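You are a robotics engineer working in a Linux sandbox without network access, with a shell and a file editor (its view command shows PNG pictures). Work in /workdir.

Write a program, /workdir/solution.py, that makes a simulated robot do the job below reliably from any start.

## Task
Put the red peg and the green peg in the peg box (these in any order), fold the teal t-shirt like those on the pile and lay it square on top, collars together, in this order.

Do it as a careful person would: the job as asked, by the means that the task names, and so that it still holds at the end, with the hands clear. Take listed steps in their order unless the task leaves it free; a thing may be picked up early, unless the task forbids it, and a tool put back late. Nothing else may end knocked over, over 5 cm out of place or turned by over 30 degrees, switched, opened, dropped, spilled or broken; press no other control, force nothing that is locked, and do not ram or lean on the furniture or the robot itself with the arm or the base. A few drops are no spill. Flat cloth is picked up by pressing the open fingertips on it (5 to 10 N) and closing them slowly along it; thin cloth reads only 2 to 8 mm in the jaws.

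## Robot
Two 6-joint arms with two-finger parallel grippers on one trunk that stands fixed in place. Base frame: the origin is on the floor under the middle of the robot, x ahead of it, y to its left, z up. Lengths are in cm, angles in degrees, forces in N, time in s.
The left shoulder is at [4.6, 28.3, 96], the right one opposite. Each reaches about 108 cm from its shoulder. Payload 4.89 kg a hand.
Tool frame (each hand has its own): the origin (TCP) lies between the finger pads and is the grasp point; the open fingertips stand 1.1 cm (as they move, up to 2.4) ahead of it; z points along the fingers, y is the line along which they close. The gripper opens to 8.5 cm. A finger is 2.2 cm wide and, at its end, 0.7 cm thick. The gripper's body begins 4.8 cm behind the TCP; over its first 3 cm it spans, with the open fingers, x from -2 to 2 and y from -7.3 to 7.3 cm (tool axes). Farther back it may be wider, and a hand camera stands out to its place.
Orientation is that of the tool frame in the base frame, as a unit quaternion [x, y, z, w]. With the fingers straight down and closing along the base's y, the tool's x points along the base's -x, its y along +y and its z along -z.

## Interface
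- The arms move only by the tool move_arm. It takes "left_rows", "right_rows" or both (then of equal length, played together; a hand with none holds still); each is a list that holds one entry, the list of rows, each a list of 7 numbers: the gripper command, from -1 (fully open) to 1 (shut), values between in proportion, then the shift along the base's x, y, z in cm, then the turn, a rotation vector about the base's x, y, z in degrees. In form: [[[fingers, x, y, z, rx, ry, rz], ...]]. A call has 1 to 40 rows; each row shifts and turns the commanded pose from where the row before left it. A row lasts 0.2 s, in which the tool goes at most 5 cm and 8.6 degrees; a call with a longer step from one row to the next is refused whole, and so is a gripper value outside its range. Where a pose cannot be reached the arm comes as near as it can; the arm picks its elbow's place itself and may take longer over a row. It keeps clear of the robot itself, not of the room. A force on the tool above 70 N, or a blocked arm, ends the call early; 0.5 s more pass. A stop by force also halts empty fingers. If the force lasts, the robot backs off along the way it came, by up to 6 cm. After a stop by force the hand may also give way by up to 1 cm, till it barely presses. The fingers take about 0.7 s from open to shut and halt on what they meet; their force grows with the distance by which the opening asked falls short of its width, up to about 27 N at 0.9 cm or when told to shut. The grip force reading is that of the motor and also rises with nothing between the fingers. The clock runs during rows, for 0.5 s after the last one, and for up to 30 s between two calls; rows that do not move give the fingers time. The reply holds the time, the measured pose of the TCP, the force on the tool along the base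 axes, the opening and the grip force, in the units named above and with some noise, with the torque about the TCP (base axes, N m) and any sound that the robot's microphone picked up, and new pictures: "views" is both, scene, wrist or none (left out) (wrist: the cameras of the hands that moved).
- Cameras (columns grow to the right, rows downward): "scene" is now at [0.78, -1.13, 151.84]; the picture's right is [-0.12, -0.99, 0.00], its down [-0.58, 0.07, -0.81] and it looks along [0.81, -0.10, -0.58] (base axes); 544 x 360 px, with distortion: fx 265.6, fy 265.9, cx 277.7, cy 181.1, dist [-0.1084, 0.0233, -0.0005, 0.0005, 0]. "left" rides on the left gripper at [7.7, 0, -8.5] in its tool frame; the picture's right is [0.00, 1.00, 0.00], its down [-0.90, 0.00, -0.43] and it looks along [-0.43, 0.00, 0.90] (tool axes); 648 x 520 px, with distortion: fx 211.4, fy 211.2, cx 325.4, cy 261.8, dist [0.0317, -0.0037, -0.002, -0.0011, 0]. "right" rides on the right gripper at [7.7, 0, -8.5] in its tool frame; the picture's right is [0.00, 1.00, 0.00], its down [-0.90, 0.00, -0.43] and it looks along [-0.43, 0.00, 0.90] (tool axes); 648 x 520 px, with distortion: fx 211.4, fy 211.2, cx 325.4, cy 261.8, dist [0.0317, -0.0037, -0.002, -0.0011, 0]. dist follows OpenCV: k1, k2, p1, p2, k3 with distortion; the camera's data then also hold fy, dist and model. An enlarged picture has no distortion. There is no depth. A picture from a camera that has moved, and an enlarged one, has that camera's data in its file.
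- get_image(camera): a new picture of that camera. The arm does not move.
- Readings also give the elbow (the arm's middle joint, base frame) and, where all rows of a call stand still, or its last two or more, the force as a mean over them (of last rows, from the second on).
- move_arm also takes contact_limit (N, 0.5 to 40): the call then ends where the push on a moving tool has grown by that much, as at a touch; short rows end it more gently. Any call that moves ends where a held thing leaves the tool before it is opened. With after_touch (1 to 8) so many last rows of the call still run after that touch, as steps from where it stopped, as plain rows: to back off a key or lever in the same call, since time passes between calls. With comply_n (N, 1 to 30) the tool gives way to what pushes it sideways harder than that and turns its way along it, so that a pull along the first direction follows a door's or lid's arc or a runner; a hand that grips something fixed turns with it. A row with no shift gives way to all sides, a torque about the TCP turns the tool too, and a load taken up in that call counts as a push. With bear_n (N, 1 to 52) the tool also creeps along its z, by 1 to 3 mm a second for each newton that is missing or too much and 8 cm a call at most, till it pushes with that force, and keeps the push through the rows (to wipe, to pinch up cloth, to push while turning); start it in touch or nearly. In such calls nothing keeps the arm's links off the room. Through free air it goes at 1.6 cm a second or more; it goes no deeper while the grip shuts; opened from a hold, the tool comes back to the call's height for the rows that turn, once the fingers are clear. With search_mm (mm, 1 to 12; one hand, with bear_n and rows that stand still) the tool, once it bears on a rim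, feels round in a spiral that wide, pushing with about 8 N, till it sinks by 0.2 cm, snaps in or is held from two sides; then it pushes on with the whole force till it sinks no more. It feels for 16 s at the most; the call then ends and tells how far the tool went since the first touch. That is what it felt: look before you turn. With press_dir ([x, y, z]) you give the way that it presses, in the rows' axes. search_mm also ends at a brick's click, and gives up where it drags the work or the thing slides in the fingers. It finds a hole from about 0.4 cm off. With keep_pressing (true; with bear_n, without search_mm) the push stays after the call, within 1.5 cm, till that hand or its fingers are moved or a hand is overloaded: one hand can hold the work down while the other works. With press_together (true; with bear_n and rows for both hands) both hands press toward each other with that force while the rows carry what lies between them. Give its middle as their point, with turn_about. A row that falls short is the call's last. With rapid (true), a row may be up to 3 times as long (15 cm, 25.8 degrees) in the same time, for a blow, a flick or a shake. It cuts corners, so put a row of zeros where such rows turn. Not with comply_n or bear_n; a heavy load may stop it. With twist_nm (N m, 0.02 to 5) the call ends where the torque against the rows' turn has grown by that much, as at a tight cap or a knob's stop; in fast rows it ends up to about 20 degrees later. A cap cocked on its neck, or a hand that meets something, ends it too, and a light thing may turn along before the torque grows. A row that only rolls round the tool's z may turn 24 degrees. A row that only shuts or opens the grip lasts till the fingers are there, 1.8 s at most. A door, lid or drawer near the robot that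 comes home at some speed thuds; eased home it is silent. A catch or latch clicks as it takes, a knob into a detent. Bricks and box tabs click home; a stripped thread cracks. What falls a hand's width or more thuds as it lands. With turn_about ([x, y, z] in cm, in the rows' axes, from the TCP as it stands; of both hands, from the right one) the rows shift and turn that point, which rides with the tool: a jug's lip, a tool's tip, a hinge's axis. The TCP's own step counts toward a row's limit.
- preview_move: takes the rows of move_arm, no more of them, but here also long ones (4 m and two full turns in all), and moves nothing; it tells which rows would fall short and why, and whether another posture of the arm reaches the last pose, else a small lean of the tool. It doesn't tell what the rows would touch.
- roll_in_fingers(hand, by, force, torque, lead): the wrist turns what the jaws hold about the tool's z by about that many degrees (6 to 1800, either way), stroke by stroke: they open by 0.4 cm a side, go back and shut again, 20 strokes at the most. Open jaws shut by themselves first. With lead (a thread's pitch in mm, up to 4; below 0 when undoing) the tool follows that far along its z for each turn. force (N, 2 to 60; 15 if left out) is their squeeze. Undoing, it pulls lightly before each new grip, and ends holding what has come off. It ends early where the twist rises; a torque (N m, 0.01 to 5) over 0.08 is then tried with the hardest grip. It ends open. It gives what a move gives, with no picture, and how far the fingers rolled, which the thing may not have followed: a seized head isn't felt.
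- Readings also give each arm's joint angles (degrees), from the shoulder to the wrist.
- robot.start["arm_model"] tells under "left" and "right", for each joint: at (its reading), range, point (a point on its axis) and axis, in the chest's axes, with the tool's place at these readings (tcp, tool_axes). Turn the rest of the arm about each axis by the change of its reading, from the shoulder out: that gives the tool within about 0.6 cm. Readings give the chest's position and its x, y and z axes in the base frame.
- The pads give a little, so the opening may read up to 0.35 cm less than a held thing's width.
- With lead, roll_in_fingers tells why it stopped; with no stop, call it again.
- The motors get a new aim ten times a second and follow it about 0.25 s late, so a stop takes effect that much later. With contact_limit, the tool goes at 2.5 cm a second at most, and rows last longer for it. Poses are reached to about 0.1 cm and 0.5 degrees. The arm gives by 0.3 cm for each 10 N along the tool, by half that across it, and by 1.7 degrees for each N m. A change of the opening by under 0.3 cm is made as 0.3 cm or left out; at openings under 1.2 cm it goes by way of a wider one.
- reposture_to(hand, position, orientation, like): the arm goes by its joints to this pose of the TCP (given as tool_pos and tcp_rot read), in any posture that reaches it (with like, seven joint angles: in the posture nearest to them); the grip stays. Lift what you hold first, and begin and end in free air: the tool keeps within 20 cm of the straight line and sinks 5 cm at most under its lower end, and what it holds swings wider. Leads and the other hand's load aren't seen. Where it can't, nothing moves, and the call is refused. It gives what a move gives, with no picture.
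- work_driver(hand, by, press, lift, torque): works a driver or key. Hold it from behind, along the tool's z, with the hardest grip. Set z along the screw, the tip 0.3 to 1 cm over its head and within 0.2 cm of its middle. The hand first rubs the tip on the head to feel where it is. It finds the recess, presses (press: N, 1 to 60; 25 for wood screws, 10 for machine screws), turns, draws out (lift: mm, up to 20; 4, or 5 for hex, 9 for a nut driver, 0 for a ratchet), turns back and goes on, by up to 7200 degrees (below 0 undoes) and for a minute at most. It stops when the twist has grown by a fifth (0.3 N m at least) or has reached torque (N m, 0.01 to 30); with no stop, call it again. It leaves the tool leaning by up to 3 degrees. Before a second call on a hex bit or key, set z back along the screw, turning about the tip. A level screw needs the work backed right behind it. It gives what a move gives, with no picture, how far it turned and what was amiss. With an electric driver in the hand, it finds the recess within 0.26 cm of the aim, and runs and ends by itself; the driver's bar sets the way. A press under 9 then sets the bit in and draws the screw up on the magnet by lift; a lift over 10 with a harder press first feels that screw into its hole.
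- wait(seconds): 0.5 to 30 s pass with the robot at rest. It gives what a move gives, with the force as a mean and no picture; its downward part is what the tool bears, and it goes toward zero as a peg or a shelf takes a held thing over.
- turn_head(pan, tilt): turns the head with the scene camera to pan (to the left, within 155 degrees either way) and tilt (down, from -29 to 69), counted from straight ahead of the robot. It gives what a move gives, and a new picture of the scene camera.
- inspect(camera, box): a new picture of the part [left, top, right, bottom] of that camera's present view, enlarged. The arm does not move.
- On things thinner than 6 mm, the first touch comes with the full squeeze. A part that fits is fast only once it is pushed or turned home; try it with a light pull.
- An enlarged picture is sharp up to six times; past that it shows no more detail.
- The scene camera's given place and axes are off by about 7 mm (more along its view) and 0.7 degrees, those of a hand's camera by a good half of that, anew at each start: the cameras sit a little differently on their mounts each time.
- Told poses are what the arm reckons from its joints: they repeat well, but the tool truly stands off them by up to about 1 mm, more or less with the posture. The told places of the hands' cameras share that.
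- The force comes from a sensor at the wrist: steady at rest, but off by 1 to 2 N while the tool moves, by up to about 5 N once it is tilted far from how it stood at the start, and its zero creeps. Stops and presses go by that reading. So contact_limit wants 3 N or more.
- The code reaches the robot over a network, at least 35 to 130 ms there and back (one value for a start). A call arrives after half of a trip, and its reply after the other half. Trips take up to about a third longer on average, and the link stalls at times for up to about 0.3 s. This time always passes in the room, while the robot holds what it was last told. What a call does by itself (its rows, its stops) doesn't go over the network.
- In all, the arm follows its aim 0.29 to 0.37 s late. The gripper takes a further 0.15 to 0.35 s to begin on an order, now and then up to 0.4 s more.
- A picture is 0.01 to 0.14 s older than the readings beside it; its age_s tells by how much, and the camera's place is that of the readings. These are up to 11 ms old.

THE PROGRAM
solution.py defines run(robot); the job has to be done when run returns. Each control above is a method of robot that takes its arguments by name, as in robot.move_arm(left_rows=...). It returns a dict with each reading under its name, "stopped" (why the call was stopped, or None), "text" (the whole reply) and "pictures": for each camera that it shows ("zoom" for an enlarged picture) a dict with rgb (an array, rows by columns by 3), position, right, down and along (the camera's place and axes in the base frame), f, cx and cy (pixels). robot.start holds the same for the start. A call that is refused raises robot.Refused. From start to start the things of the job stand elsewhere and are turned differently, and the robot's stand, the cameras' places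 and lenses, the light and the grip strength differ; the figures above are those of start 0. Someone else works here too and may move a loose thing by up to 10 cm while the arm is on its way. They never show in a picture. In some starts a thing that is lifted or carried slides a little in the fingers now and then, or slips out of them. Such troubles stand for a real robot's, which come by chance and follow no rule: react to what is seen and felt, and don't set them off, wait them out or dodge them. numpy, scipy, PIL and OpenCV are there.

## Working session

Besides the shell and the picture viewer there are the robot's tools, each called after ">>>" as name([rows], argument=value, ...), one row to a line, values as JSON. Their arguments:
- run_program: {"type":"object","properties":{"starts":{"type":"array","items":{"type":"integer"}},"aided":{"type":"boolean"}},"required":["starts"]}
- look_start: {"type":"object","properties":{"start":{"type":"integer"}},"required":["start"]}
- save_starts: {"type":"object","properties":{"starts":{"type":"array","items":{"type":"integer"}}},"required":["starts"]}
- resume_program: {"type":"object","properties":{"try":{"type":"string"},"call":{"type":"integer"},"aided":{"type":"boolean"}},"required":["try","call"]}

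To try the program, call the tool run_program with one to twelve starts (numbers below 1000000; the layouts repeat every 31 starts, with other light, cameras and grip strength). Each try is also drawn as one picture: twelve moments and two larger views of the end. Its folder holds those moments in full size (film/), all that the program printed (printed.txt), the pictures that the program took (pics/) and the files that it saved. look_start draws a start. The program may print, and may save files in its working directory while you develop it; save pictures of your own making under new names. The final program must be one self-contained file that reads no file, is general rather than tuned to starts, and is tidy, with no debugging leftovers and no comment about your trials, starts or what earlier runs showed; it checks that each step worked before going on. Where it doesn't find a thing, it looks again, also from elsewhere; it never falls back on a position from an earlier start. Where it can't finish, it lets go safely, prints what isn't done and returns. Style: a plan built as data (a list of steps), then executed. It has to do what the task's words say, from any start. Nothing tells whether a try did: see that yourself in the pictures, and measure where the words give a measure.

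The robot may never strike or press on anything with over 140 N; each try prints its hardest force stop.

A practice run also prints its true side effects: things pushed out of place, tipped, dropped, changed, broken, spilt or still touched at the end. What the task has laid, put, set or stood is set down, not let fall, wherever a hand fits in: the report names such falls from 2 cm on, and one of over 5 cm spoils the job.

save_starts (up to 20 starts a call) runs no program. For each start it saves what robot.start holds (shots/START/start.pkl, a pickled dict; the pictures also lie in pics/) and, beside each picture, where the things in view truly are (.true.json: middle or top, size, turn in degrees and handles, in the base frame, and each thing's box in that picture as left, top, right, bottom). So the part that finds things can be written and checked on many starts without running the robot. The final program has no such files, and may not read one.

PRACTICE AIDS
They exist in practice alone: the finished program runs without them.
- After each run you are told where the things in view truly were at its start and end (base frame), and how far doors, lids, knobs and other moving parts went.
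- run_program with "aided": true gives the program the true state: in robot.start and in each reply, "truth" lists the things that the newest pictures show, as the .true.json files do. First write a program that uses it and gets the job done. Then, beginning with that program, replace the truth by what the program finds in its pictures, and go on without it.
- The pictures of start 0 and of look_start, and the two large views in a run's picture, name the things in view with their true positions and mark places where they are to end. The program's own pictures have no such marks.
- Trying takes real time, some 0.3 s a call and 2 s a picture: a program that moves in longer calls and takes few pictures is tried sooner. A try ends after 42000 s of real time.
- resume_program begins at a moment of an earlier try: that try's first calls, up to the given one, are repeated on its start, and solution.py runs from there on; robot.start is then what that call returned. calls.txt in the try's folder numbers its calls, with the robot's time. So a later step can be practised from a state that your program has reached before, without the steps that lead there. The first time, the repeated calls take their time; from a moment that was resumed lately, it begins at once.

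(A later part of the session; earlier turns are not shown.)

View /workdir/tmp/a.png

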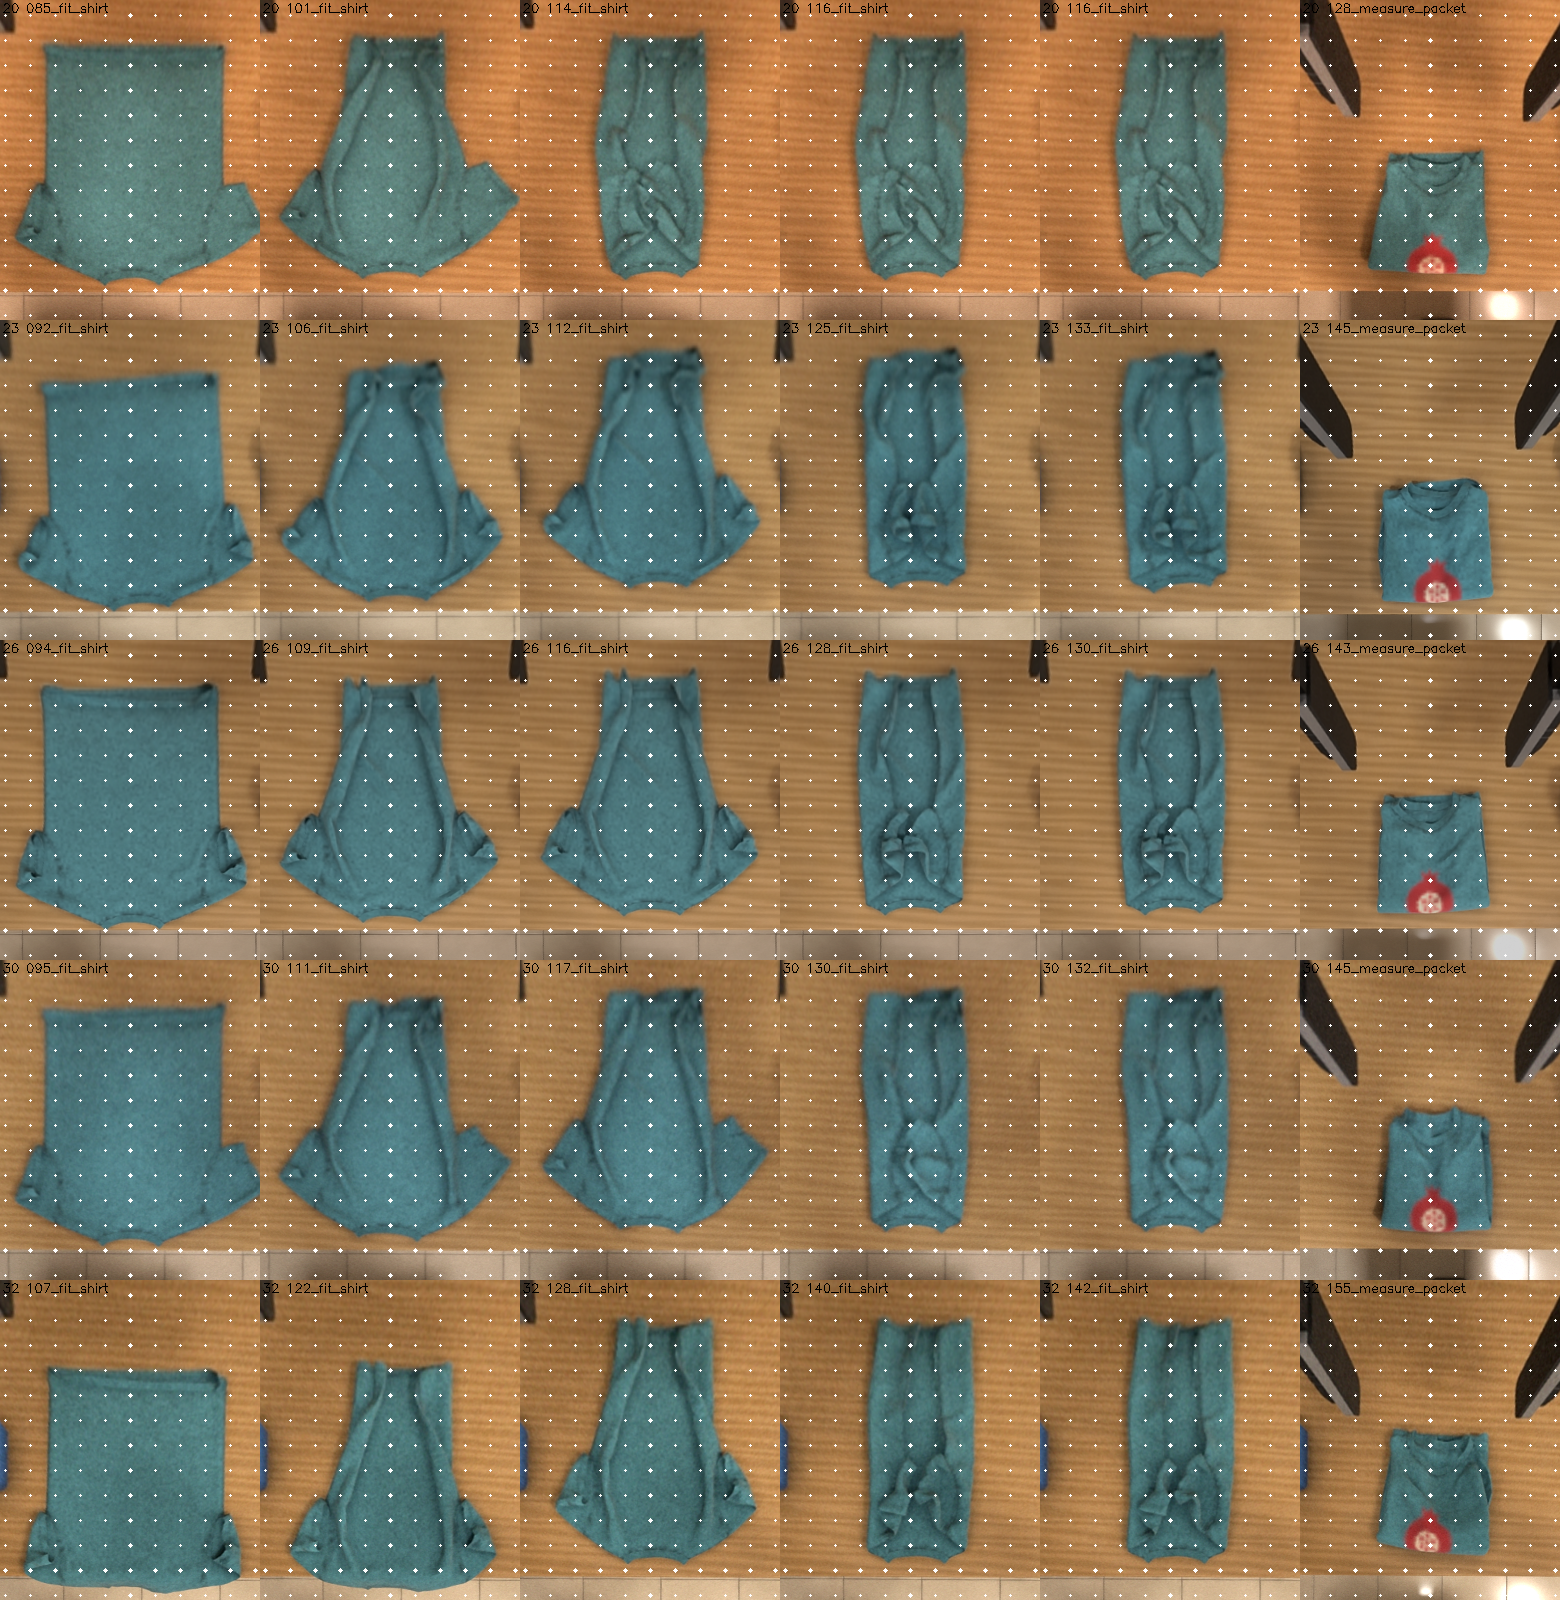

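```bash
cd /workdir/dev; ls; wc -l p1_base.py p2_vision.py p3_job.py; cat build.sh
```

```text
base0.py
build.sh
cal.py
cal2.py
cam.py
chain.py
col.py
core.py
e1.py
e2.py
e3.py
e4.py
e5.py
e6.py
fs.txt
hooks.py
k.py
keys.py
lay.py
lg.py
lib.py
mock.py
mock0.py
mockall.sh
o1.txt
o2.txt
old
old15
old16
old17
old18
opt.py
p1_base.py
p2_vision.py
p3_job.py
pv.py
sh2.py
sheet.py
t_col.py
t_fin.py
t_pk.py
t_reach.py
t_reg.py
t_st.py
t_tl.py
t_vis.py
t_wood.py
tab.py
tv.py
tv2.py
v1.py
v2.py
x.py
  326 p1_base.py
  252 p2_vision.py
  903 p3_job.py
 1481 total
#!/bin/bash
# build.sh [extra.py]: development build;  build.sh final: clean build
cd /workdir/dev; cat p1_base.py p2_vision.py p3_job.py > core.py
if [ "$1" = final ]; then cp core.py ../solution.py; else cat core.py hooks.py $1 > ../solution.py; fi
```

```bash
cd /workdir/dev; cat p1_base.py
```

```text
"""Put two pegs in their box, fold a t-shirt and lay it on the pile of folded ones.

The shirt is stretched between its sleeves and drawn up over the table's edge, which smooths it; taken
by its hem it is drawn up once more, face down, and folded.  Laying it on the pile takes both hands,
so the pile is slid to where both reach and is pushed back to its place afterwards.
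Lengths are in cm, angles in degrees.
"""
from collections import Counter, namedtuple
from contextlib import suppress

import cv2
import numpy as np
from scipy import ndimage, optimize
from scipy.spatial.transform import Rotation

HANDS = ('left', 'right')
SIDE = {'left': 1, 'right': -1}
OTHER = {'left': 'right', 'right': 'left'}
UP = np.array([0.0, 0.0, 1.0])
OPEN = 8.5
PAD_OUTLINE = [(1.4, -2.5), (1.4, 0.4), (0.95, 1.0), (-0.8, 1.0), (-1.0, 0.7), (-1.0, -2.5)]     # tool x, z

USUAL_TABLE_HEIGHT = 75.0
WOOD = (0.26, -0.42)        # log(red / green) and log(blue / green) of a wooden top
PEG_THICKNESS = 1.6
BOX_HEIGHT = 3.5
PILE_HEIGHT = 6.2

# The shirt's pattern: t runs from the tips of the collar to the hem, s across.
SHIRT_LENGTH = 48.7
BODY_HALF_WIDTH = 17.2
PRINT_FROM_HEM = 27.0
COLLAR_PROFILE = {0.0: 1.1, 3.0: 0.8, 5.5: 0.0, 7.0: 0.95, 10.0: 2.15, 14.4: 4.1}      # s: t

# Where it is held.
SLEEVE_SPAN = 50.0
CORNER_HOLD = 44.2          # t
SLEEVE_HOLD = 17.0          # t
FOLD_MARGIN = 1.2           # a side is turned over this far inside the finished edge
COLLAR_LEAD = 0.7           # the collar is laid this far past the hem
CLOTH_LAG = 1.0             # a dragged shirt stays this far behind the fingers

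# A pinch at an edge of the cloth: how much it takes in, with what opening, how far from the sides,
# and the tilt that brings the outer finger down on the table.
Pinch = namedtuple('Pinch', 'bite opening inset tilt', defaults=(0, 0))
SIDE_PINCH = Pinch(2.8, 3.7)
HEM_PINCH = Pinch(3.2, 4.0, 1.8, 4)
COLLAR_PINCH = Pinch(3.2, 4.0, 1.7)
PACKET_PINCH = Pinch(5.0, 6.5, 3.2, -3.5)
# Letting go of a held end: the opening, then how far on and at what height the fingers tip it over.
Release = namedtuple('Release', 'opening ahead up')
COLLAR_RELEASE = Release(7.0, 6.5, 2.0)
PACKET_RELEASE = Release(5.5, 5.0, 4.0)
ONE_LAYER, TWO_LAYERS = 0.08, 0.25      # the least that the jaws read with so much cloth in them
CLOTH_PRESS = 6.3           # N
ARM_STIFFNESS = 25.0        # N/cm


class Trouble(Exception):
    """A step did not work."""


class Miss(Trouble):
    """A step did not work, but left everything as it was."""


# ---------------------------------------------------------------- geometry

def vec(*values):
    return np.array(values, float)


def heading(az):
    return vec(np.cos(np.radians(az)), np.sin(np.radians(az)), 0)


def azimuth(v):
    return float(np.degrees(np.arctan2(v[1], v[0])))


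def wrap(angle, period=360):
    return (angle + period / 2) % period - period / 2


def gap(p, q):
    return float(np.hypot(p[0] - q[0], p[1] - q[1]))


def level(p, z):
    return vec(p[0], p[1], z)


def turn(axis, angle):
    return Rotation.from_rotvec(axis * angle, degrees=True)


class Frame:
    """A place on the table and a direction."""

    def __init__(self, origin, az):
        self.origin, self.az = np.array(origin, float), az
        self.x, self.y = heading(az), heading(az + 90)

    def at(self, ahead=0.0, left=0.0, up=0.0):
        return self.origin + ahead * self.x + left * self.y + up * UP

    def local(self, points):
        shift = np.asarray(points)[..., :2] - self.origin[:2]
        return np.stack([shift @ self.x[:2], shift @ self.y[:2]], -1)

    def moved(self, ahead=0.0, left=0.0, angle=0.0):
        return Frame(self.at(ahead, left), self.az + angle)


class Rect(Frame):
    """A rectangle round its frame's origin."""

    def __init__(self, origin, az, length, width):
        super().__init__(origin, az)
        self.length, self.width = length, width

    def corners(self):
        return np.array([self.at(a * self.length / 2, b * self.width / 2)
                         for a, b in ((1, 1), (-1, 1), (-1, -1), (1, -1))])

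    def placed(self, origin, az):
        return Rect(origin, az, self.length, self.width)

    def facing(self, az):
        """The same rectangle, with the one of its four directions that lies nearest to az."""
        quarters = round(wrap(az - self.az) / 90)
        size = (self.width, self.length) if quarters % 2 else (self.length, self.width)
        return Rect(self.origin, wrap(self.az + 90 * quarters), *size)


# ---------------------------------------------------------------- arms

def tool(yaw, tilt=0.0, towards=None):
    """Fingers down and closing across yaw, their tips then swung by tilt towards a direction."""
    towards = yaw if towards is None else towards
    return turn(heading(towards - 90), tilt) * turn(UP, yaw) * Rotation.from_quat([0, 1, 0, 0])


def tip_lead(opening):
    """How far the fingertips stand ahead of the grasp point."""
    return 2.4 - 1.3 * (opening / OPEN) ** 2.2


def corner_drop(rot):
    """How far a leaning fingertip's lower corner lies under its middle."""
    return 1.1 * abs(rot.as_matrix()[2, 0])


def slant(rot):
    """The angle between the fingers and the vertical."""
    return np.degrees(np.arccos(np.clip(-rot.as_matrix()[2, 2], -1, 1)))


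def arm_base(hand):
    return vec(6, 42 * SIDE[hand], 96)


def outward(hand, point):
    return azimuth(point - arm_base(hand))


def nearest_hand(point):
    return min(HANDS, key=lambda hand: gap(point, arm_base(hand)))


def margins(hand, tip, rot):
    """What the arm has to spare at this fingertip pose: in its stretch and in its joints' ranges."""
    upper, fore = 42.5, 39.2
    x_axis, _, z_axis = rot.as_matrix().T
    wrist = tip - 26.6 * z_axis - arm_base(hand)
    pan = azimuth(wrist) + SIDE[hand] * np.degrees(np.arcsin(13.4 / max(np.hypot(*wrist[:2]), 13.5)))
    link = np.cross(z_axis, heading(pan + 90))
    link /= max(np.linalg.norm(link), 1e-9)
    out, up = (wrist - 10 * link) @ heading(pan), (wrist - 10 * link)[2]
    span = np.hypot(out, up)
    elbow = np.arccos(np.clip((span ** 2 - upper ** 2 - fore ** 2) / (2 * upper * fore), -1, 1))
    shoulder = np.arctan2(out, up) - np.arctan2(fore * np.sin(elbow), upper + fore * np.cos(elbow))
    pitch = shoulder + elbow + np.arctan2(link[2], link @ heading(pan))
    roll = np.arctan2(z_axis @ np.cross(link, x_axis), -link @ x_axis)
    spare = vec(112, 150, 273, 175) - np.degrees([shoulder, elbow, pitch, abs(roll)])
    return 81.5 - span, spare.min() / 3


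def slack(hand, tip, rot):
    return min(margins(hand, tip, rot))


def leaned(hand, tip, rot, tilt):
    """This orientation with the fingertips swung away from the arm's base."""
    return turn(heading(outward(hand, tip) - 90), tilt) * rot


def stretched(hand, tip, rot):
    """This orientation, leaned outward as far as the arm's length calls for."""
    for tilt in range(0, 80):
        if margins(hand, tip, leaned(hand, tip, rot, tilt))[0] > 0.6:
            return leaned(hand, tip, rot, tilt)
    return rot


def reach(lane, across, tilt=44):
    """How far along a lane both hands reach at table height, each that far to its side of the middle."""
    for ahead in np.arange(SHIRT_LENGTH, 10, -0.5):
        tips = {hand: lane.at(ahead, SIDE[hand] * across, 2) for hand in HANDS}
        if all(margins(hand, tip, leaned(hand, tip, tool(lane.az), tilt))[0] > 0.8 for hand, tip in tips.items()):
            break
    return ahead


def least_tilt(poses, least=0, most=34):
    """The smallest tilt at which all of poses(tilt), as (hand, tip, rot), can be reached; else None."""
    for tilt in np.arange(least, most + 1, 2.0):
        if all(slack(*pose) > 0.8 for pose in poses(tilt)):
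            return tilt
    return None


def natural_yaw(hand, point, axis):
    """The direction along an axis that points away from the arm."""
    away = outward(hand, point) - 10 * SIDE[hand]
    return away + wrap(axis - away, 180)


def upright(hand, points, axis, least=0, most=34):
    """An orientation that closes across the axis, with level fingertips, and reaches all points."""
    yaw = natural_yaw(hand, points[0], axis)
    tilt = least_tilt(lambda t: [(hand, p, tool(yaw, t)) for p in points], least, most)
    return None if tilt is None else tool(yaw, tilt)


def pair(frame, ahead, up, width, tilt=0.0, lean=0.0):
    """Both hands side by side, closing along the frame, tilted forward and leaning apart."""
    return {hand: (frame.at(ahead, SIDE[hand] * width / 2, up),
                   turn(frame.x, -SIDE[hand] * lean) * tool(frame.az - 90 * SIDE[hand], tilt, frame.az))
            for hand in HANDS}


def listed(key):
    return [(hand, *key[hand][:2]) for hand in HANDS if hand in key]


def jaws(opening, hands=HANDS, rows=1):
    return dict({hand: (None, None, opening) for hand in hands}, rows=rows)


def opened(key, opening, rows=3):
    return dict({hand: (tip, rot, opening) for hand, tip, rot in listed(key)}, rows=rows)


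def pause(rows=1):
    return {'rows': rows}


class Arms:
    """Moves the fingertips through keys: {hand: (tip, rot, opening), 'rows': at least, 'step': cm a row}.

    What a key leaves out stays as it is.
    """

    def __init__(self, robot):
        self.robot, self.reading = robot, robot.start
        self.opening = {hand: robot.start[hand + '_opening'] for hand in HANDS}

    def rot(self, hand):
        return Rotation.from_quat(self.reading[hand + '_tcp_rot'])

    def tip(self, hand):
        return vec(*self.reading[hand + '_tool_pos']) + tip_lead(self.opening[hand]) * self.rot(hand).apply(UP)

    def width(self, hand):
        return self.reading[hand + '_opening']

    def bearing(self, hand):
        return self.reading[hand + '_wrist_force'][2]

    def holds(self, hand, least=ONE_LAYER):
        return self.opening[hand] == 0 and self.width(hand) > least

    def rows(self, keys):
        hands = [hand for hand in HANDS if any(hand in key for key in keys)]
        rows = {hand: [] for hand in hands}
        state = {hand: (self.tip(hand), self.rot(hand), self.opening[hand]) for hand in hands}
        for key in keys:
            count, step, legs = key.get('rows', 1), key.get('step', 4.9), {}
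            for hand in hands:
                tip0, rot0, open0 = state[hand]
                asked = (*key.get(hand, ()), None, None, None)
                tip, rot, opening = (old if new is None else new for new, old in zip(asked, state[hand]))
                rot = stretched(hand, tip + (tip_lead(0) - tip_lead(opening)) * rot.apply(UP), rot)
                shift = tip - tip_lead(opening) * rot.apply(UP) - tip0 + tip_lead(open0) * rot0.apply(UP)
                twist = (rot * rot0.inv()).as_rotvec(degrees=True)
                legs[hand], state[hand] = (open0, opening, shift, twist), (tip, rot, opening)
                count = max(count, int(np.ceil(np.linalg.norm(shift) / step)),
                            int(np.ceil(np.linalg.norm(twist) / (1.7 * max(step, 5)))))
            for hand, (open0, opening, shift, twist) in legs.items():
                for width in np.linspace(open0, opening, count + 1)[1:]:
                    grip = np.clip(1 - 2 * width / OPEN, -1, 1)
                    rows[hand].append([float(x) for x in (grip, *shift / count, *twist / count)])
        return rows, state

    def move(self, *keys, feel=None):
        """Play the keys.  With feel (N) the move may end at a touch; tells whether it did."""
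        rows, goal = self.rows(keys)
        options = {'contact_limit': feel} if feel else {}
        if any(key.get('step', 0) > 5 for key in keys):
            options['rapid'] = True
        for first in range(0, len(next(iter(rows.values()))), 40):
            part = {hand + '_rows': [own[first:first + 40]] for hand, own in rows.items()}
            self.reading = self.robot.move_arm(**part, **options)
            if self.reading['stopped']:
                break
        before = dict(self.opening)
        self.opening.update({hand: goal[hand][2] for hand in goal})
        missed = any(np.linalg.norm(self.tip(hand) - goal[hand][0]) > 2.5 for hand in goal)
        if self.reading['stopped'] or missed:
            for hand in goal:
                shut = self.width(hand) < 2.2 and 0 in (before[hand], goal[hand][2])
                self.opening[hand] = 0 if shut else self.width(hand)
            if not (feel and self.reading['stopped']):
                raise Trouble(self.reading['stopped'] or 'an arm fell short of its aim')
        return bool(self.reading['stopped'])
```

```bash
cd /workdir/dev; sed -n 1,420p p3_job.py
```

```text
# ---------------------------------------------------------------- the job

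Push = namedtuple('Push', 'cost hand path end')


def pushes(pile, home):
    """The pushes within reach that take the pile towards its place, each against one of its sides."""
    twist, found = wrap(home.az - pile.az), []
    for quarter in range(4):
        face = pile.facing(pile.az + 90 * quarter)
        halfway = face.moved(0, 0, twist / 2)
        ahead, left = halfway.local(home.origin)
        ahead = max(ahead, 0.1)
        left = np.clip(left, -0.5 * ahead, 0.5 * ahead)
        end = halfway.moved(ahead, left, twist / 2)
        back, aside = -face.length / 2 - 1.3, -face.length / 2 * left / ahead
        stations = [(face, back - 4), (face, back), (end, back), (end, back - 4)]
        for hand in HANDS:
            yaw = natural_yaw(hand, face.at(back), face.az) - face.az

            def path(lean):
                tips = [(frame.at(along, aside, 1.0 + lean / 25), frame.az) for frame, along in stations]
                return [(tip, leaned(hand, tip, tool(az + yaw, 18, az), lean)) for tip, az in tips]

            lean = least_tilt(lambda lean: [(hand, *pose) for pose in path(lean)], most=14)
            if lean is not None:
                cost = gap(end.origin, home.origin) + 0.03 * lean + 0.003 * gap(end.origin, arm_base(hand))
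                found.append(Push(cost, hand, path(lean), pile.placed(end.origin, home.az)))
    return found


class Job:
    """The steps of the job, and what they know of the table."""

    def __init__(self, robot):
        self.robot, self.arms = robot, Arms(robot)
        self.z = USUAL_TABLE_HEIGHT
        self.table = None           # on the near edge, facing inward
        self.table_span = None      # how far the table runs to the right and to the left of that frame
        self.lane = None            # on the near edge, in the middle of the work area
        self.places = {}            # where each thing was last seen
        self.mounts = {}            # how far the hands' cameras sit off their given places
        self.box_home = self.pile_home = self.pile_aside = self.pile = None
        self.pile_fetched = False
        self.pile_height = PILE_HEIGHT
        self.rider = None           # outline of the laid shirt in the pile's frame
        self.fold_width = self.fold_length = None
        self.loose_end = ('left', 90)       # the hand that starts spreading, and the bearing of its corner
        self.shirt = None           # at the collar, facing the hem
        self.outline = None         # the shirt's points in that frame
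        self.sleeves = None         # how far the sleeves reached to each side while the shirt lay flat
        self.packet = None          # the folded shirt, facing its collar
        self.misses = 0             # how often in a row the present step has missed

    @property
    def deeper(self):
        """What the misses add to the bite of the next pinch."""
        return 0.7 * min(self.misses, 2)

    # ------------------------------------------------------------ moving about

    def above(self, point, height):
        return level(point, self.z + height)

    def travel(self, goals, clear=12.0):
        """Go to {hand: (tip, rot, opening)} through free air, by way of a height that clears the things."""
        arms, rise, halfway, over = self.arms, {}, {}, {}
        for hand, (tip, rot, *_) in goals.items():
            start = arms.tip(hand)
            if start[2] < self.z + clear:
                rise[hand] = (self.above(start, clear),)
            over[hand] = (level(tip, max(tip[2], self.z + clear)), *goals[hand][1:])
            if (rot * arms.rot(hand).inv()).magnitude() > np.radians(110):
                middle = (level(start, max(start[2], self.z + clear)) + over[hand][0]) / 2
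                halfway[hand] = (middle, tool(outward(hand, middle)))
        down = {hand: goal for hand, goal in goals.items() if goal[0][2] < self.z + clear}
        arms.move(*[dict(key, step=step) for key, step in ((rise, 4.9), (halfway, 10), (over, 10), (down, 4.9)) if key],
                  pause())

    def parked(self, hand):
        return vec(45, 52 * SIDE[hand], self.z + 31), tool(-20 * SIDE[hand]), OPEN

    def alone(self, hand, pose):
        """Goals for one hand, with the other out of its way unless it is holding something."""
        other = OTHER[hand]
        busy = self.arms.holds(other) or gap(self.arms.tip(other), self.parked(other)[0]) < 2
        return {hand: pose} if busy else {hand: pose, other: self.parked(other)}

    def park(self):
        self.travel({hand: self.parked(hand) for hand in HANDS})

    def touch(self, hand, depth):
        """Go down till the fingertips touch; gives their height."""
        arms = self.arms
        if not arms.move({hand: (arms.tip(hand) - depth * UP,), 'step': 0.5}, feel=4):
            raise Trouble('felt nothing under the fingers')
        return arms.tip(hand)[2] - corner_drop(arms.rot(hand))

    # ------------------------------------------------------------ looking

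    def picture(self, hand):
        """A picture from a hand's camera, with that camera's true place."""
        arms, picture = self.arms, self.robot.get_image(camera=hand)['pictures'][hand]
        if self.mounts.get(hand) is None and arms.width(hand) > OPEN - 0.1:
            self.mounts[hand] = see_mount(picture, vec(*arms.reading[hand + '_tool_pos']), arms.rot(hand))
        if self.mounts.get(hand) is None:
            return picture
        return dict(picture, position=picture['position'] + arms.rot(hand).apply(self.mounts[hand]))

    def view(self, point, height=26.0, back=0.0, tilt=0.0, hand=None, az=None):
        """A picture from a hand that stands over a point, or that far back from it."""
        hand = hand or nearest_hand(point)
        az = outward(hand, point) if az is None else az
        tip = self.above(point - back * heading(az), height)
        for _ in range(20):
            if slack(hand, tip, tool(az, tilt)) > 0.8:
                break
            tip = tip - heading(outward(hand, tip))
        self.travel(self.alone(hand, (tip, tool(az, tilt), OPEN)))
        return self.picture(hand)

    def detect(self, thing, picture, centre, half, scale=4):
        if thing == 'box':
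            return see_box(Top(picture, centre, self.z + BOX_HEIGHT, half, scale), self.z)
        if thing == 'pile':
            return see_pile(Top(picture, centre, self.z + self.pile_height - 1, half, scale), self.z)
        top = Top(picture, centre, self.z + PEG_THICKNESS / 2, half, scale)
        if thing == 'shirt':
            blob = see_shirt(top)
            return None if blob is None else Frame((*top.grid[blob].mean(0), self.z), 0)
        return see_peg(top, thing, self.z)

    def glance(self, pan):
        """Look over the table with the head and note what shows."""
        picture = self.robot.turn_head(pan=pan, tilt=40)['pictures']['scene']
        centre = self.places.get('shirt', 90 * heading(pan))
        for thing in ('shirt', 'box', 'pile', 'red', 'green'):
            found = self.detect(thing, picture, centre, 65, 3)
            if found:
                self.places[thing] = found.origin
        return picture

    def find(self, thing):
        """See a thing from close above; if it isn't where it was, search with the head and the hands."""
        shirt = self.places['shirt']
        searches = [None, 0, shirt, shirt + 25 * self.table.y, shirt - 25 * self.table.y, 30, -30]
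        for search in searches:
            if isinstance(search, int):
                self.park()
                self.glance(search)
            elif search is not None:
                found = self.detect(thing, self.view(search, 36, 10), search, 55, 3)
                if not found:
                    continue
                self.places[thing] = found.origin
            for _ in range(2):
                place = self.places.get(thing)
                if place is None:
                    break
                height, back = (30, -2) if thing == 'pile' else (22, -3)
                found = self.detect(thing, self.view(place, height, back), place, 30)
                if not found:
                    break
                self.places[thing] = found.origin
                if gap(found.origin, place) < 5:
                    return found
        raise Trouble(f'cannot find the {thing}' + (' peg' if thing in ('red', 'green') else ''))

    def look_at_lane(self, ahead, height=38.0, left=0.0):
        """The shirt from above: the top view and the shirt's patch in it."""
        spot = self.lane.at(ahead, left)
        for hand in sorted((hand for hand in HANDS if not self.arms.holds(hand)), key=lambda hand: gap(spot, arm_base(hand))):
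            top = Top(self.view(spot, height, 0, 12, hand, self.lane.az), self.lane.at(22, left), self.z + 0.5)
            blob = see_shirt(top)
            if blob is not None:
                self.places['shirt'] = vec(*top.grid[blob].mean(0), self.z)
                return top, blob
        self.park()
        self.glance(0)
        raise Trouble('cannot see the shirt')

    def survey(self):
        for hand in HANDS:
            self.picture(hand)
        self.park()
        for pan in (0, -30, 30):
            self.glance(pan)
            if len(self.places) == 5:
                break
        if 'shirt' not in self.places:
            raise Trouble('cannot find the shirt')
        heap = self.places['shirt']
        scene = self.glance(round(azimuth(heap)))
        for back in (12, 22, 4):
            picture = self.view(heap, 34, back)
            self.table = see_edge(Top(picture, heap, self.z, 55, 3), heap)
            if self.table:
                break
        else:
            raise Trouble("cannot find the table's edge")
        self.feel_table(Top(picture, heap, self.z, 55, 3))
        self.table = see_edge(Top(picture, heap, self.z, 55, 3), heap) or self.table
        self.table.origin[2] = self.z
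        top = Top(scene, heap, self.z, 90, 2)
        bare = self.table.local(top.grid[max(top.blobs(top.cleaned(top.table, 2), 500, 1e5), key=np.sum)])
        self.table_span = np.percentile(bare[np.abs(bare[:, 0] - 22) < 14, 1], [0.3, 99.7])
        self.lane = self.table

    def feel_table(self, top):
        free = ndimage.distance_transform_edt(top.table & (self.table.local(top.grid)[..., 0] > 0)) / top.scale
        spot = top.grid.reshape(-1, 2)[np.argmax(np.minimum(free, 7) - 0.05 * np.linalg.norm(top.grid, axis=-1))]
        spot = self.above(spot, 8)
        hand = nearest_hand(spot)
        self.travel(self.alone(hand, (spot, tool(outward(hand, spot)), 3.2)))
        self.z = self.touch(hand, 18)

    # ------------------------------------------------------------ pegs

    def stow_peg(self, colour):
        for _ in range(7):
            box, peg = self.find('box'), self.find(colour)
            if (np.abs(box.local(peg.origin)) < vec(box.length, box.width) / 2 - 1.5).all():
                return
            hand, tilt, relay = self.plan_carry(peg, box)
            try:
                if self.take_peg(hand, colour, peg, tilt):
                    self.carry_peg(hand, colour, box, tilt, relay)
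            except Trouble:
                self.let_go()
        raise Trouble(f'the {colour} peg does not get into the box')

    def plan_carry(self, peg, box):
        """The hand and its tilt, and a spot to hand the peg on if no hand reaches both it and the box."""
        def tilt_for(hand, goal, axis):
            return least_tilt(lambda t: [(hand, self.above(p, h), tool(natural_yaw(hand, p, az), t))
                                         for p, az in ((peg.origin, peg.az), (goal, axis)) for h in (0.5, 9)], most=28)

        def towards_box(hand):
            return box.facing(outward(hand, box.origin)).az

        ways = [(tilt_for(hand, box.origin + 2 * heading(outward(hand, box.origin)), towards_box(hand)), hand, None)
                for hand in HANDS]
        relay = self.table.moved(5.5, self.table.local(self.places['shirt'])[1], 90)
        if all(way[0] is None for way in ways) and gap(peg.origin, relay.origin) > 3:
            ways = [(tilt_for(hand, relay.origin, relay.az), hand, relay) for hand in HANDS]
        ways = [way for way in ways if way[0] is not None]
        if not ways:
            raise Trouble('no hand reaches both the peg and the box')
        tilt, hand, relay = min(ways, key=lambda way: (way[0], gap(peg.origin, arm_base(way[1]))))
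        return hand, tilt, relay

    def take_peg(self, hand, colour, peg, tilt):
        arms = self.arms
        rot, opening = tool(natural_yaw(hand, peg.origin, peg.az), tilt), 4.6
        ahead, left = peg.local(self.places.get('pile', peg.at(0, 99)))
        if np.hypot(ahead, left) < 22:
            rot, opening = turn(peg.x, np.copysign(12, left)) * rot, 3.4
        self.travel(self.alone(hand, (self.above(peg.origin, 0.5) - 6 * rot.apply(UP), rot, opening)))
        now = self.detect(colour, self.picture(hand), peg.origin, 16, 6)
        if not now or gap(now.origin, peg.origin) > 2 or abs(wrap(now.az - peg.az, 180)) > 20:
            return False
        rot = turn(UP, wrap(now.az - peg.az, 180)) * rot
        grip = self.above(now.origin, 0.35 + corner_drop(rot) + 0.4 * opening * abs(rot.as_matrix()[2, 1]))
        arms.move({hand: (grip - 3.5 * rot.apply(UP), rot)})
        if arms.move({hand: (grip,), 'step': 0.5}, feel=8) and arms.tip(hand)[2] > grip[2] + 0.6:
            return False
        arms.move(jaws(0, [hand], 2), pause())
        if not 0.5 < arms.width(hand) < 2.6:
            arms.move(jaws(opening, [hand]))
            return False
        return True

    def carry_peg(self, hand, colour, box, tilt, relay):
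        arms = self.arms
        goal = relay or box.facing(outward(hand, box.origin))
        rot = tool(natural_yaw(hand, goal.origin, goal.az), tilt)
        heap = self.table.local(self.places['shirt'])[1]
        keys = [{hand: (self.above(arms.tip(hand), 5),)}]
        if not relay and (self.table.local(arms.tip(hand))[1] - heap) * (self.table.local(goal.origin)[1] - heap) < 0:
            keys.append({hand: (self.table.at(7, heap, 5.5),)})
        hover = self.above(goal.origin, 5 if relay else 9)
        arms.move(*keys, {hand: (hover + (0 if relay else 1) * heading(azimuth(hover)), rot)}, pause())
        spot, floor = goal.origin, 0.0
        if not relay:
            picture = self.picture(hand)
            now = self.detect('box', picture, box.origin, 24)
            if now and gap(now.origin, box.origin) > 3:
                self.places['box'] = now.origin
                return self.carry_peg(hand, colour, now, tilt, None)
            spot, floor = goal.at(0, 2.0 if colour == 'red' else -2.0), 0.4
        self.places[colour] = spot
        low = self.above(spot, floor + 0.4 + corner_drop(rot))
        arms.move({hand: (low + 5 * UP,)})
        if arms.move({hand: (low,), 'step': 0.5}, feel=5) and arms.tip(hand)[2] > low[2] + 2.2:
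            arms.move({hand: (low + 8 * UP,)})
            raise Trouble('the peg struck something')
        arms.move(jaws(2.9, [hand]), pause(), {hand: (low + 8 * UP,)})

    # ------------------------------------------------------------ making room

    def make_room(self):
        table = self.table
        box, pile = self.find('box'), self.find('pile')
        self.fold_width = self.fold_width or pile.width + 0.2
        self.fold_length = self.fold_length or pile.length + 1.0
        box_side, pile_side = table.local(box.corners())[:, 1].min(), table.local(pile.corners())[:, 1].max()
        box_room = self.table_span[1] - table.local(box.origin)[1] - 9
        pile_room = table.local(pile.origin)[1] - self.table_span[0] - 14

        def shifts(left):
            return max(left + 24.5 - box_side, 0), max(pile_side - left + 26, 0)

        def merit(left):
            box_shift, pile_shift = shifts(left)
            excess = max(box_shift - box_room, 0) + max(pile_shift - pile_room, 0)
            stacking = min(slack(*pose) for pose in listed(pair(table.moved(0, left - 24), 19, 8, 15, 0, 34)))
            return (0.4 * min(reach(table.moved(0, left), 4), 44) + min(stacking, 2)
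                    - excess - 0.02 * box_shift - 0.06 * pile_shift)

        left = max(np.arange(-40.0, 40.0), key=lambda v: merit(v) - 0.005 * abs(2 * v - box_side - pile_side))
        self.lane = table.moved(0, left)
        if reach(self.lane, 4) < 30:
            raise Trouble('the hands do not both reach far enough onto the table')
        box_shift, pile_shift = shifts(left)
        self.pile_aside = Frame(pile.origin - min(pile_shift + 1, pile_room) * table.y, pile.az)
        if pile_shift > 1.5:
            self.slide_pile(self.pile_aside)
        if box_shift > 1.5:
            self.box_home = self.box_home or box
            self.move_box(Frame(box.origin + min(box_shift + 1, box_room) * table.y, box.az))

    def move_box(self, goal):
        """Take the box by a wall and set it down at the goal."""
        arms = self.arms
        for _ in range(4):
            box = self.find('box').facing(goal.az)
            if gap(box.origin, goal.origin) < 1.5 and abs(wrap(box.az - goal.az)) < 8:
                return
            hand, ways = nearest_hand((box.origin + goal.origin) / 2), []
            for a, b in ((1, 0), (0, 1), (-1, 0), (0, -1)):
                wall = (a * (box.length / 2 - 0.4), b * (box.width / 2 - 0.4), 2.2)
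                rot = upright(hand, [box.at(*wall), goal.at(*wall)], box.az + 90 * abs(a), most=26)
                if rot is not None:
                    ways.append((gap(box.at(*wall), arm_base(hand)) - 100 * rot.apply(-UP)[2], wall, rot))
            if not ways:
                raise Trouble('the box is out of reach')
            _, wall, rot = min(ways, key=lambda way: way[0])
            self.travel(self.alone(hand, (box.at(*wall) + 3.5 * UP, rot, 3.4)))
            if arms.move({hand: (box.at(*wall),), 'step': 0.5}, feel=6):
                continue
            arms.move(jaws(0, [hand], 2), pause())
            try:
                if arms.holds(hand):
                    self.places['box'] = goal.origin
                    arms.move({hand: (goal.at(*wall) + 0.1 * UP, turn(UP, wrap(goal.az - box.az)) * rot), 'step': 2}, pause())
            except Trouble:
                self.places['box'] = level(arms.tip(hand), self.z)
            arms.move(jaws(3, [hand]), pause())
        raise Trouble('the box does not go where it should')

    def restore_box(self):
        if self.box_home:
            self.move_box(self.box_home)
            self.box_home = None

    # ------------------------------------------------------------ the pile

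    def track_pile(self, expected):
        """The pile's frame, from the outline of the uppermost shirt over the table."""
        z = self.z + self.pile_height + (-1 if self.rider is None else 1)
        self.places['pile'] = expected.origin
        for height, back in ((32, -2), (38, 8)):
            top = Top(self.view(expected.origin, height, back), expected.origin, z, 32)
            shrink = (top.z - self.z) / (top.eye[2] - self.z)
            below = top.grid + (top.grid - top.eye[:2]) * shrink / (1 - shrink)
            ahead, left = np.moveaxis(self.table.local(below), -1, 0)
            usable = (ahead > 1) & (left > self.table_span[0] + 3)
            if self.rider is None:
                cloth = top.cleaned(top.closed(top.cleaned(top.white & usable, 0.4) | top.red, 0.6), 2)
                blob = min(top.blobs(cloth, 150, 900), key=lambda blob: gap(top.grid[blob].mean(0), expected.origin),
                           default=None)
                line = rect_line(self.pile_home)
            else:
                blob, line, usable = see_shirt(top, folded=True), self.rider, None
            if blob is not None:
                guesses = [Frame(origin, expected.az + angle) for angle in (-20, -10, 0, 10, 20)
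                           for origin in (expected.origin, top.grid[blob].mean(0))]
                found, misfit = top.fit(blob, [line], guesses, self.z, usable)
                if misfit < 0.8:
                    self.places['pile'] = found.origin
                    return self.pile_home.placed(found.origin, found.az)
        raise Trouble('cannot make out the pile')

    def drag(self, thing, goal, height):
        """Press on the middle of a flat thing and draw it to a frame; gives the height at which it was felt."""
        arms, hand = self.arms, nearest_hand((thing.origin + goal.origin) / 2)
        points = [self.above(thing.origin, height + 3), self.above(goal.origin, height)]
        rot = upright(hand, points, outward(hand, max(points, key=lambda point: gap(point, arm_base(hand)))), least=8)
        if rot is None:
            raise Trouble('the pile is out of reach')
        self.travel(self.alone(hand, (self.above(thing.origin, height + 2.5), rot, 8.0)))
        felt = self.touch(hand, 7) - self.z
        press = arms.tip(hand) - 0.65 * UP
        with suppress(Trouble):
            arms.move({hand: (press,)}, pause(),
                      {hand: (level(goal.origin, press[2]), turn(UP, wrap(goal.az - thing.az)) * rot), 'step': 1.6}, pause())
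        return felt

    def slide_pile(self, goal):
        """Draw the bare pile to a frame."""
        if self.pile_home is None:
            self.pile_home = self.pile = self.find('pile')
        for attempt in range(4):
            pile = self.pile = self.track_pile(self.pile)
            if gap(pile.origin, goal.origin) < 2.0 + 0.4 * attempt and abs(wrap(pile.az - goal.az)) < 6 + 3 * attempt:
                return
            self.pile_height = self.drag(pile, goal, self.pile_height)
            self.pile = pile.placed(goal.origin, goal.az)
```

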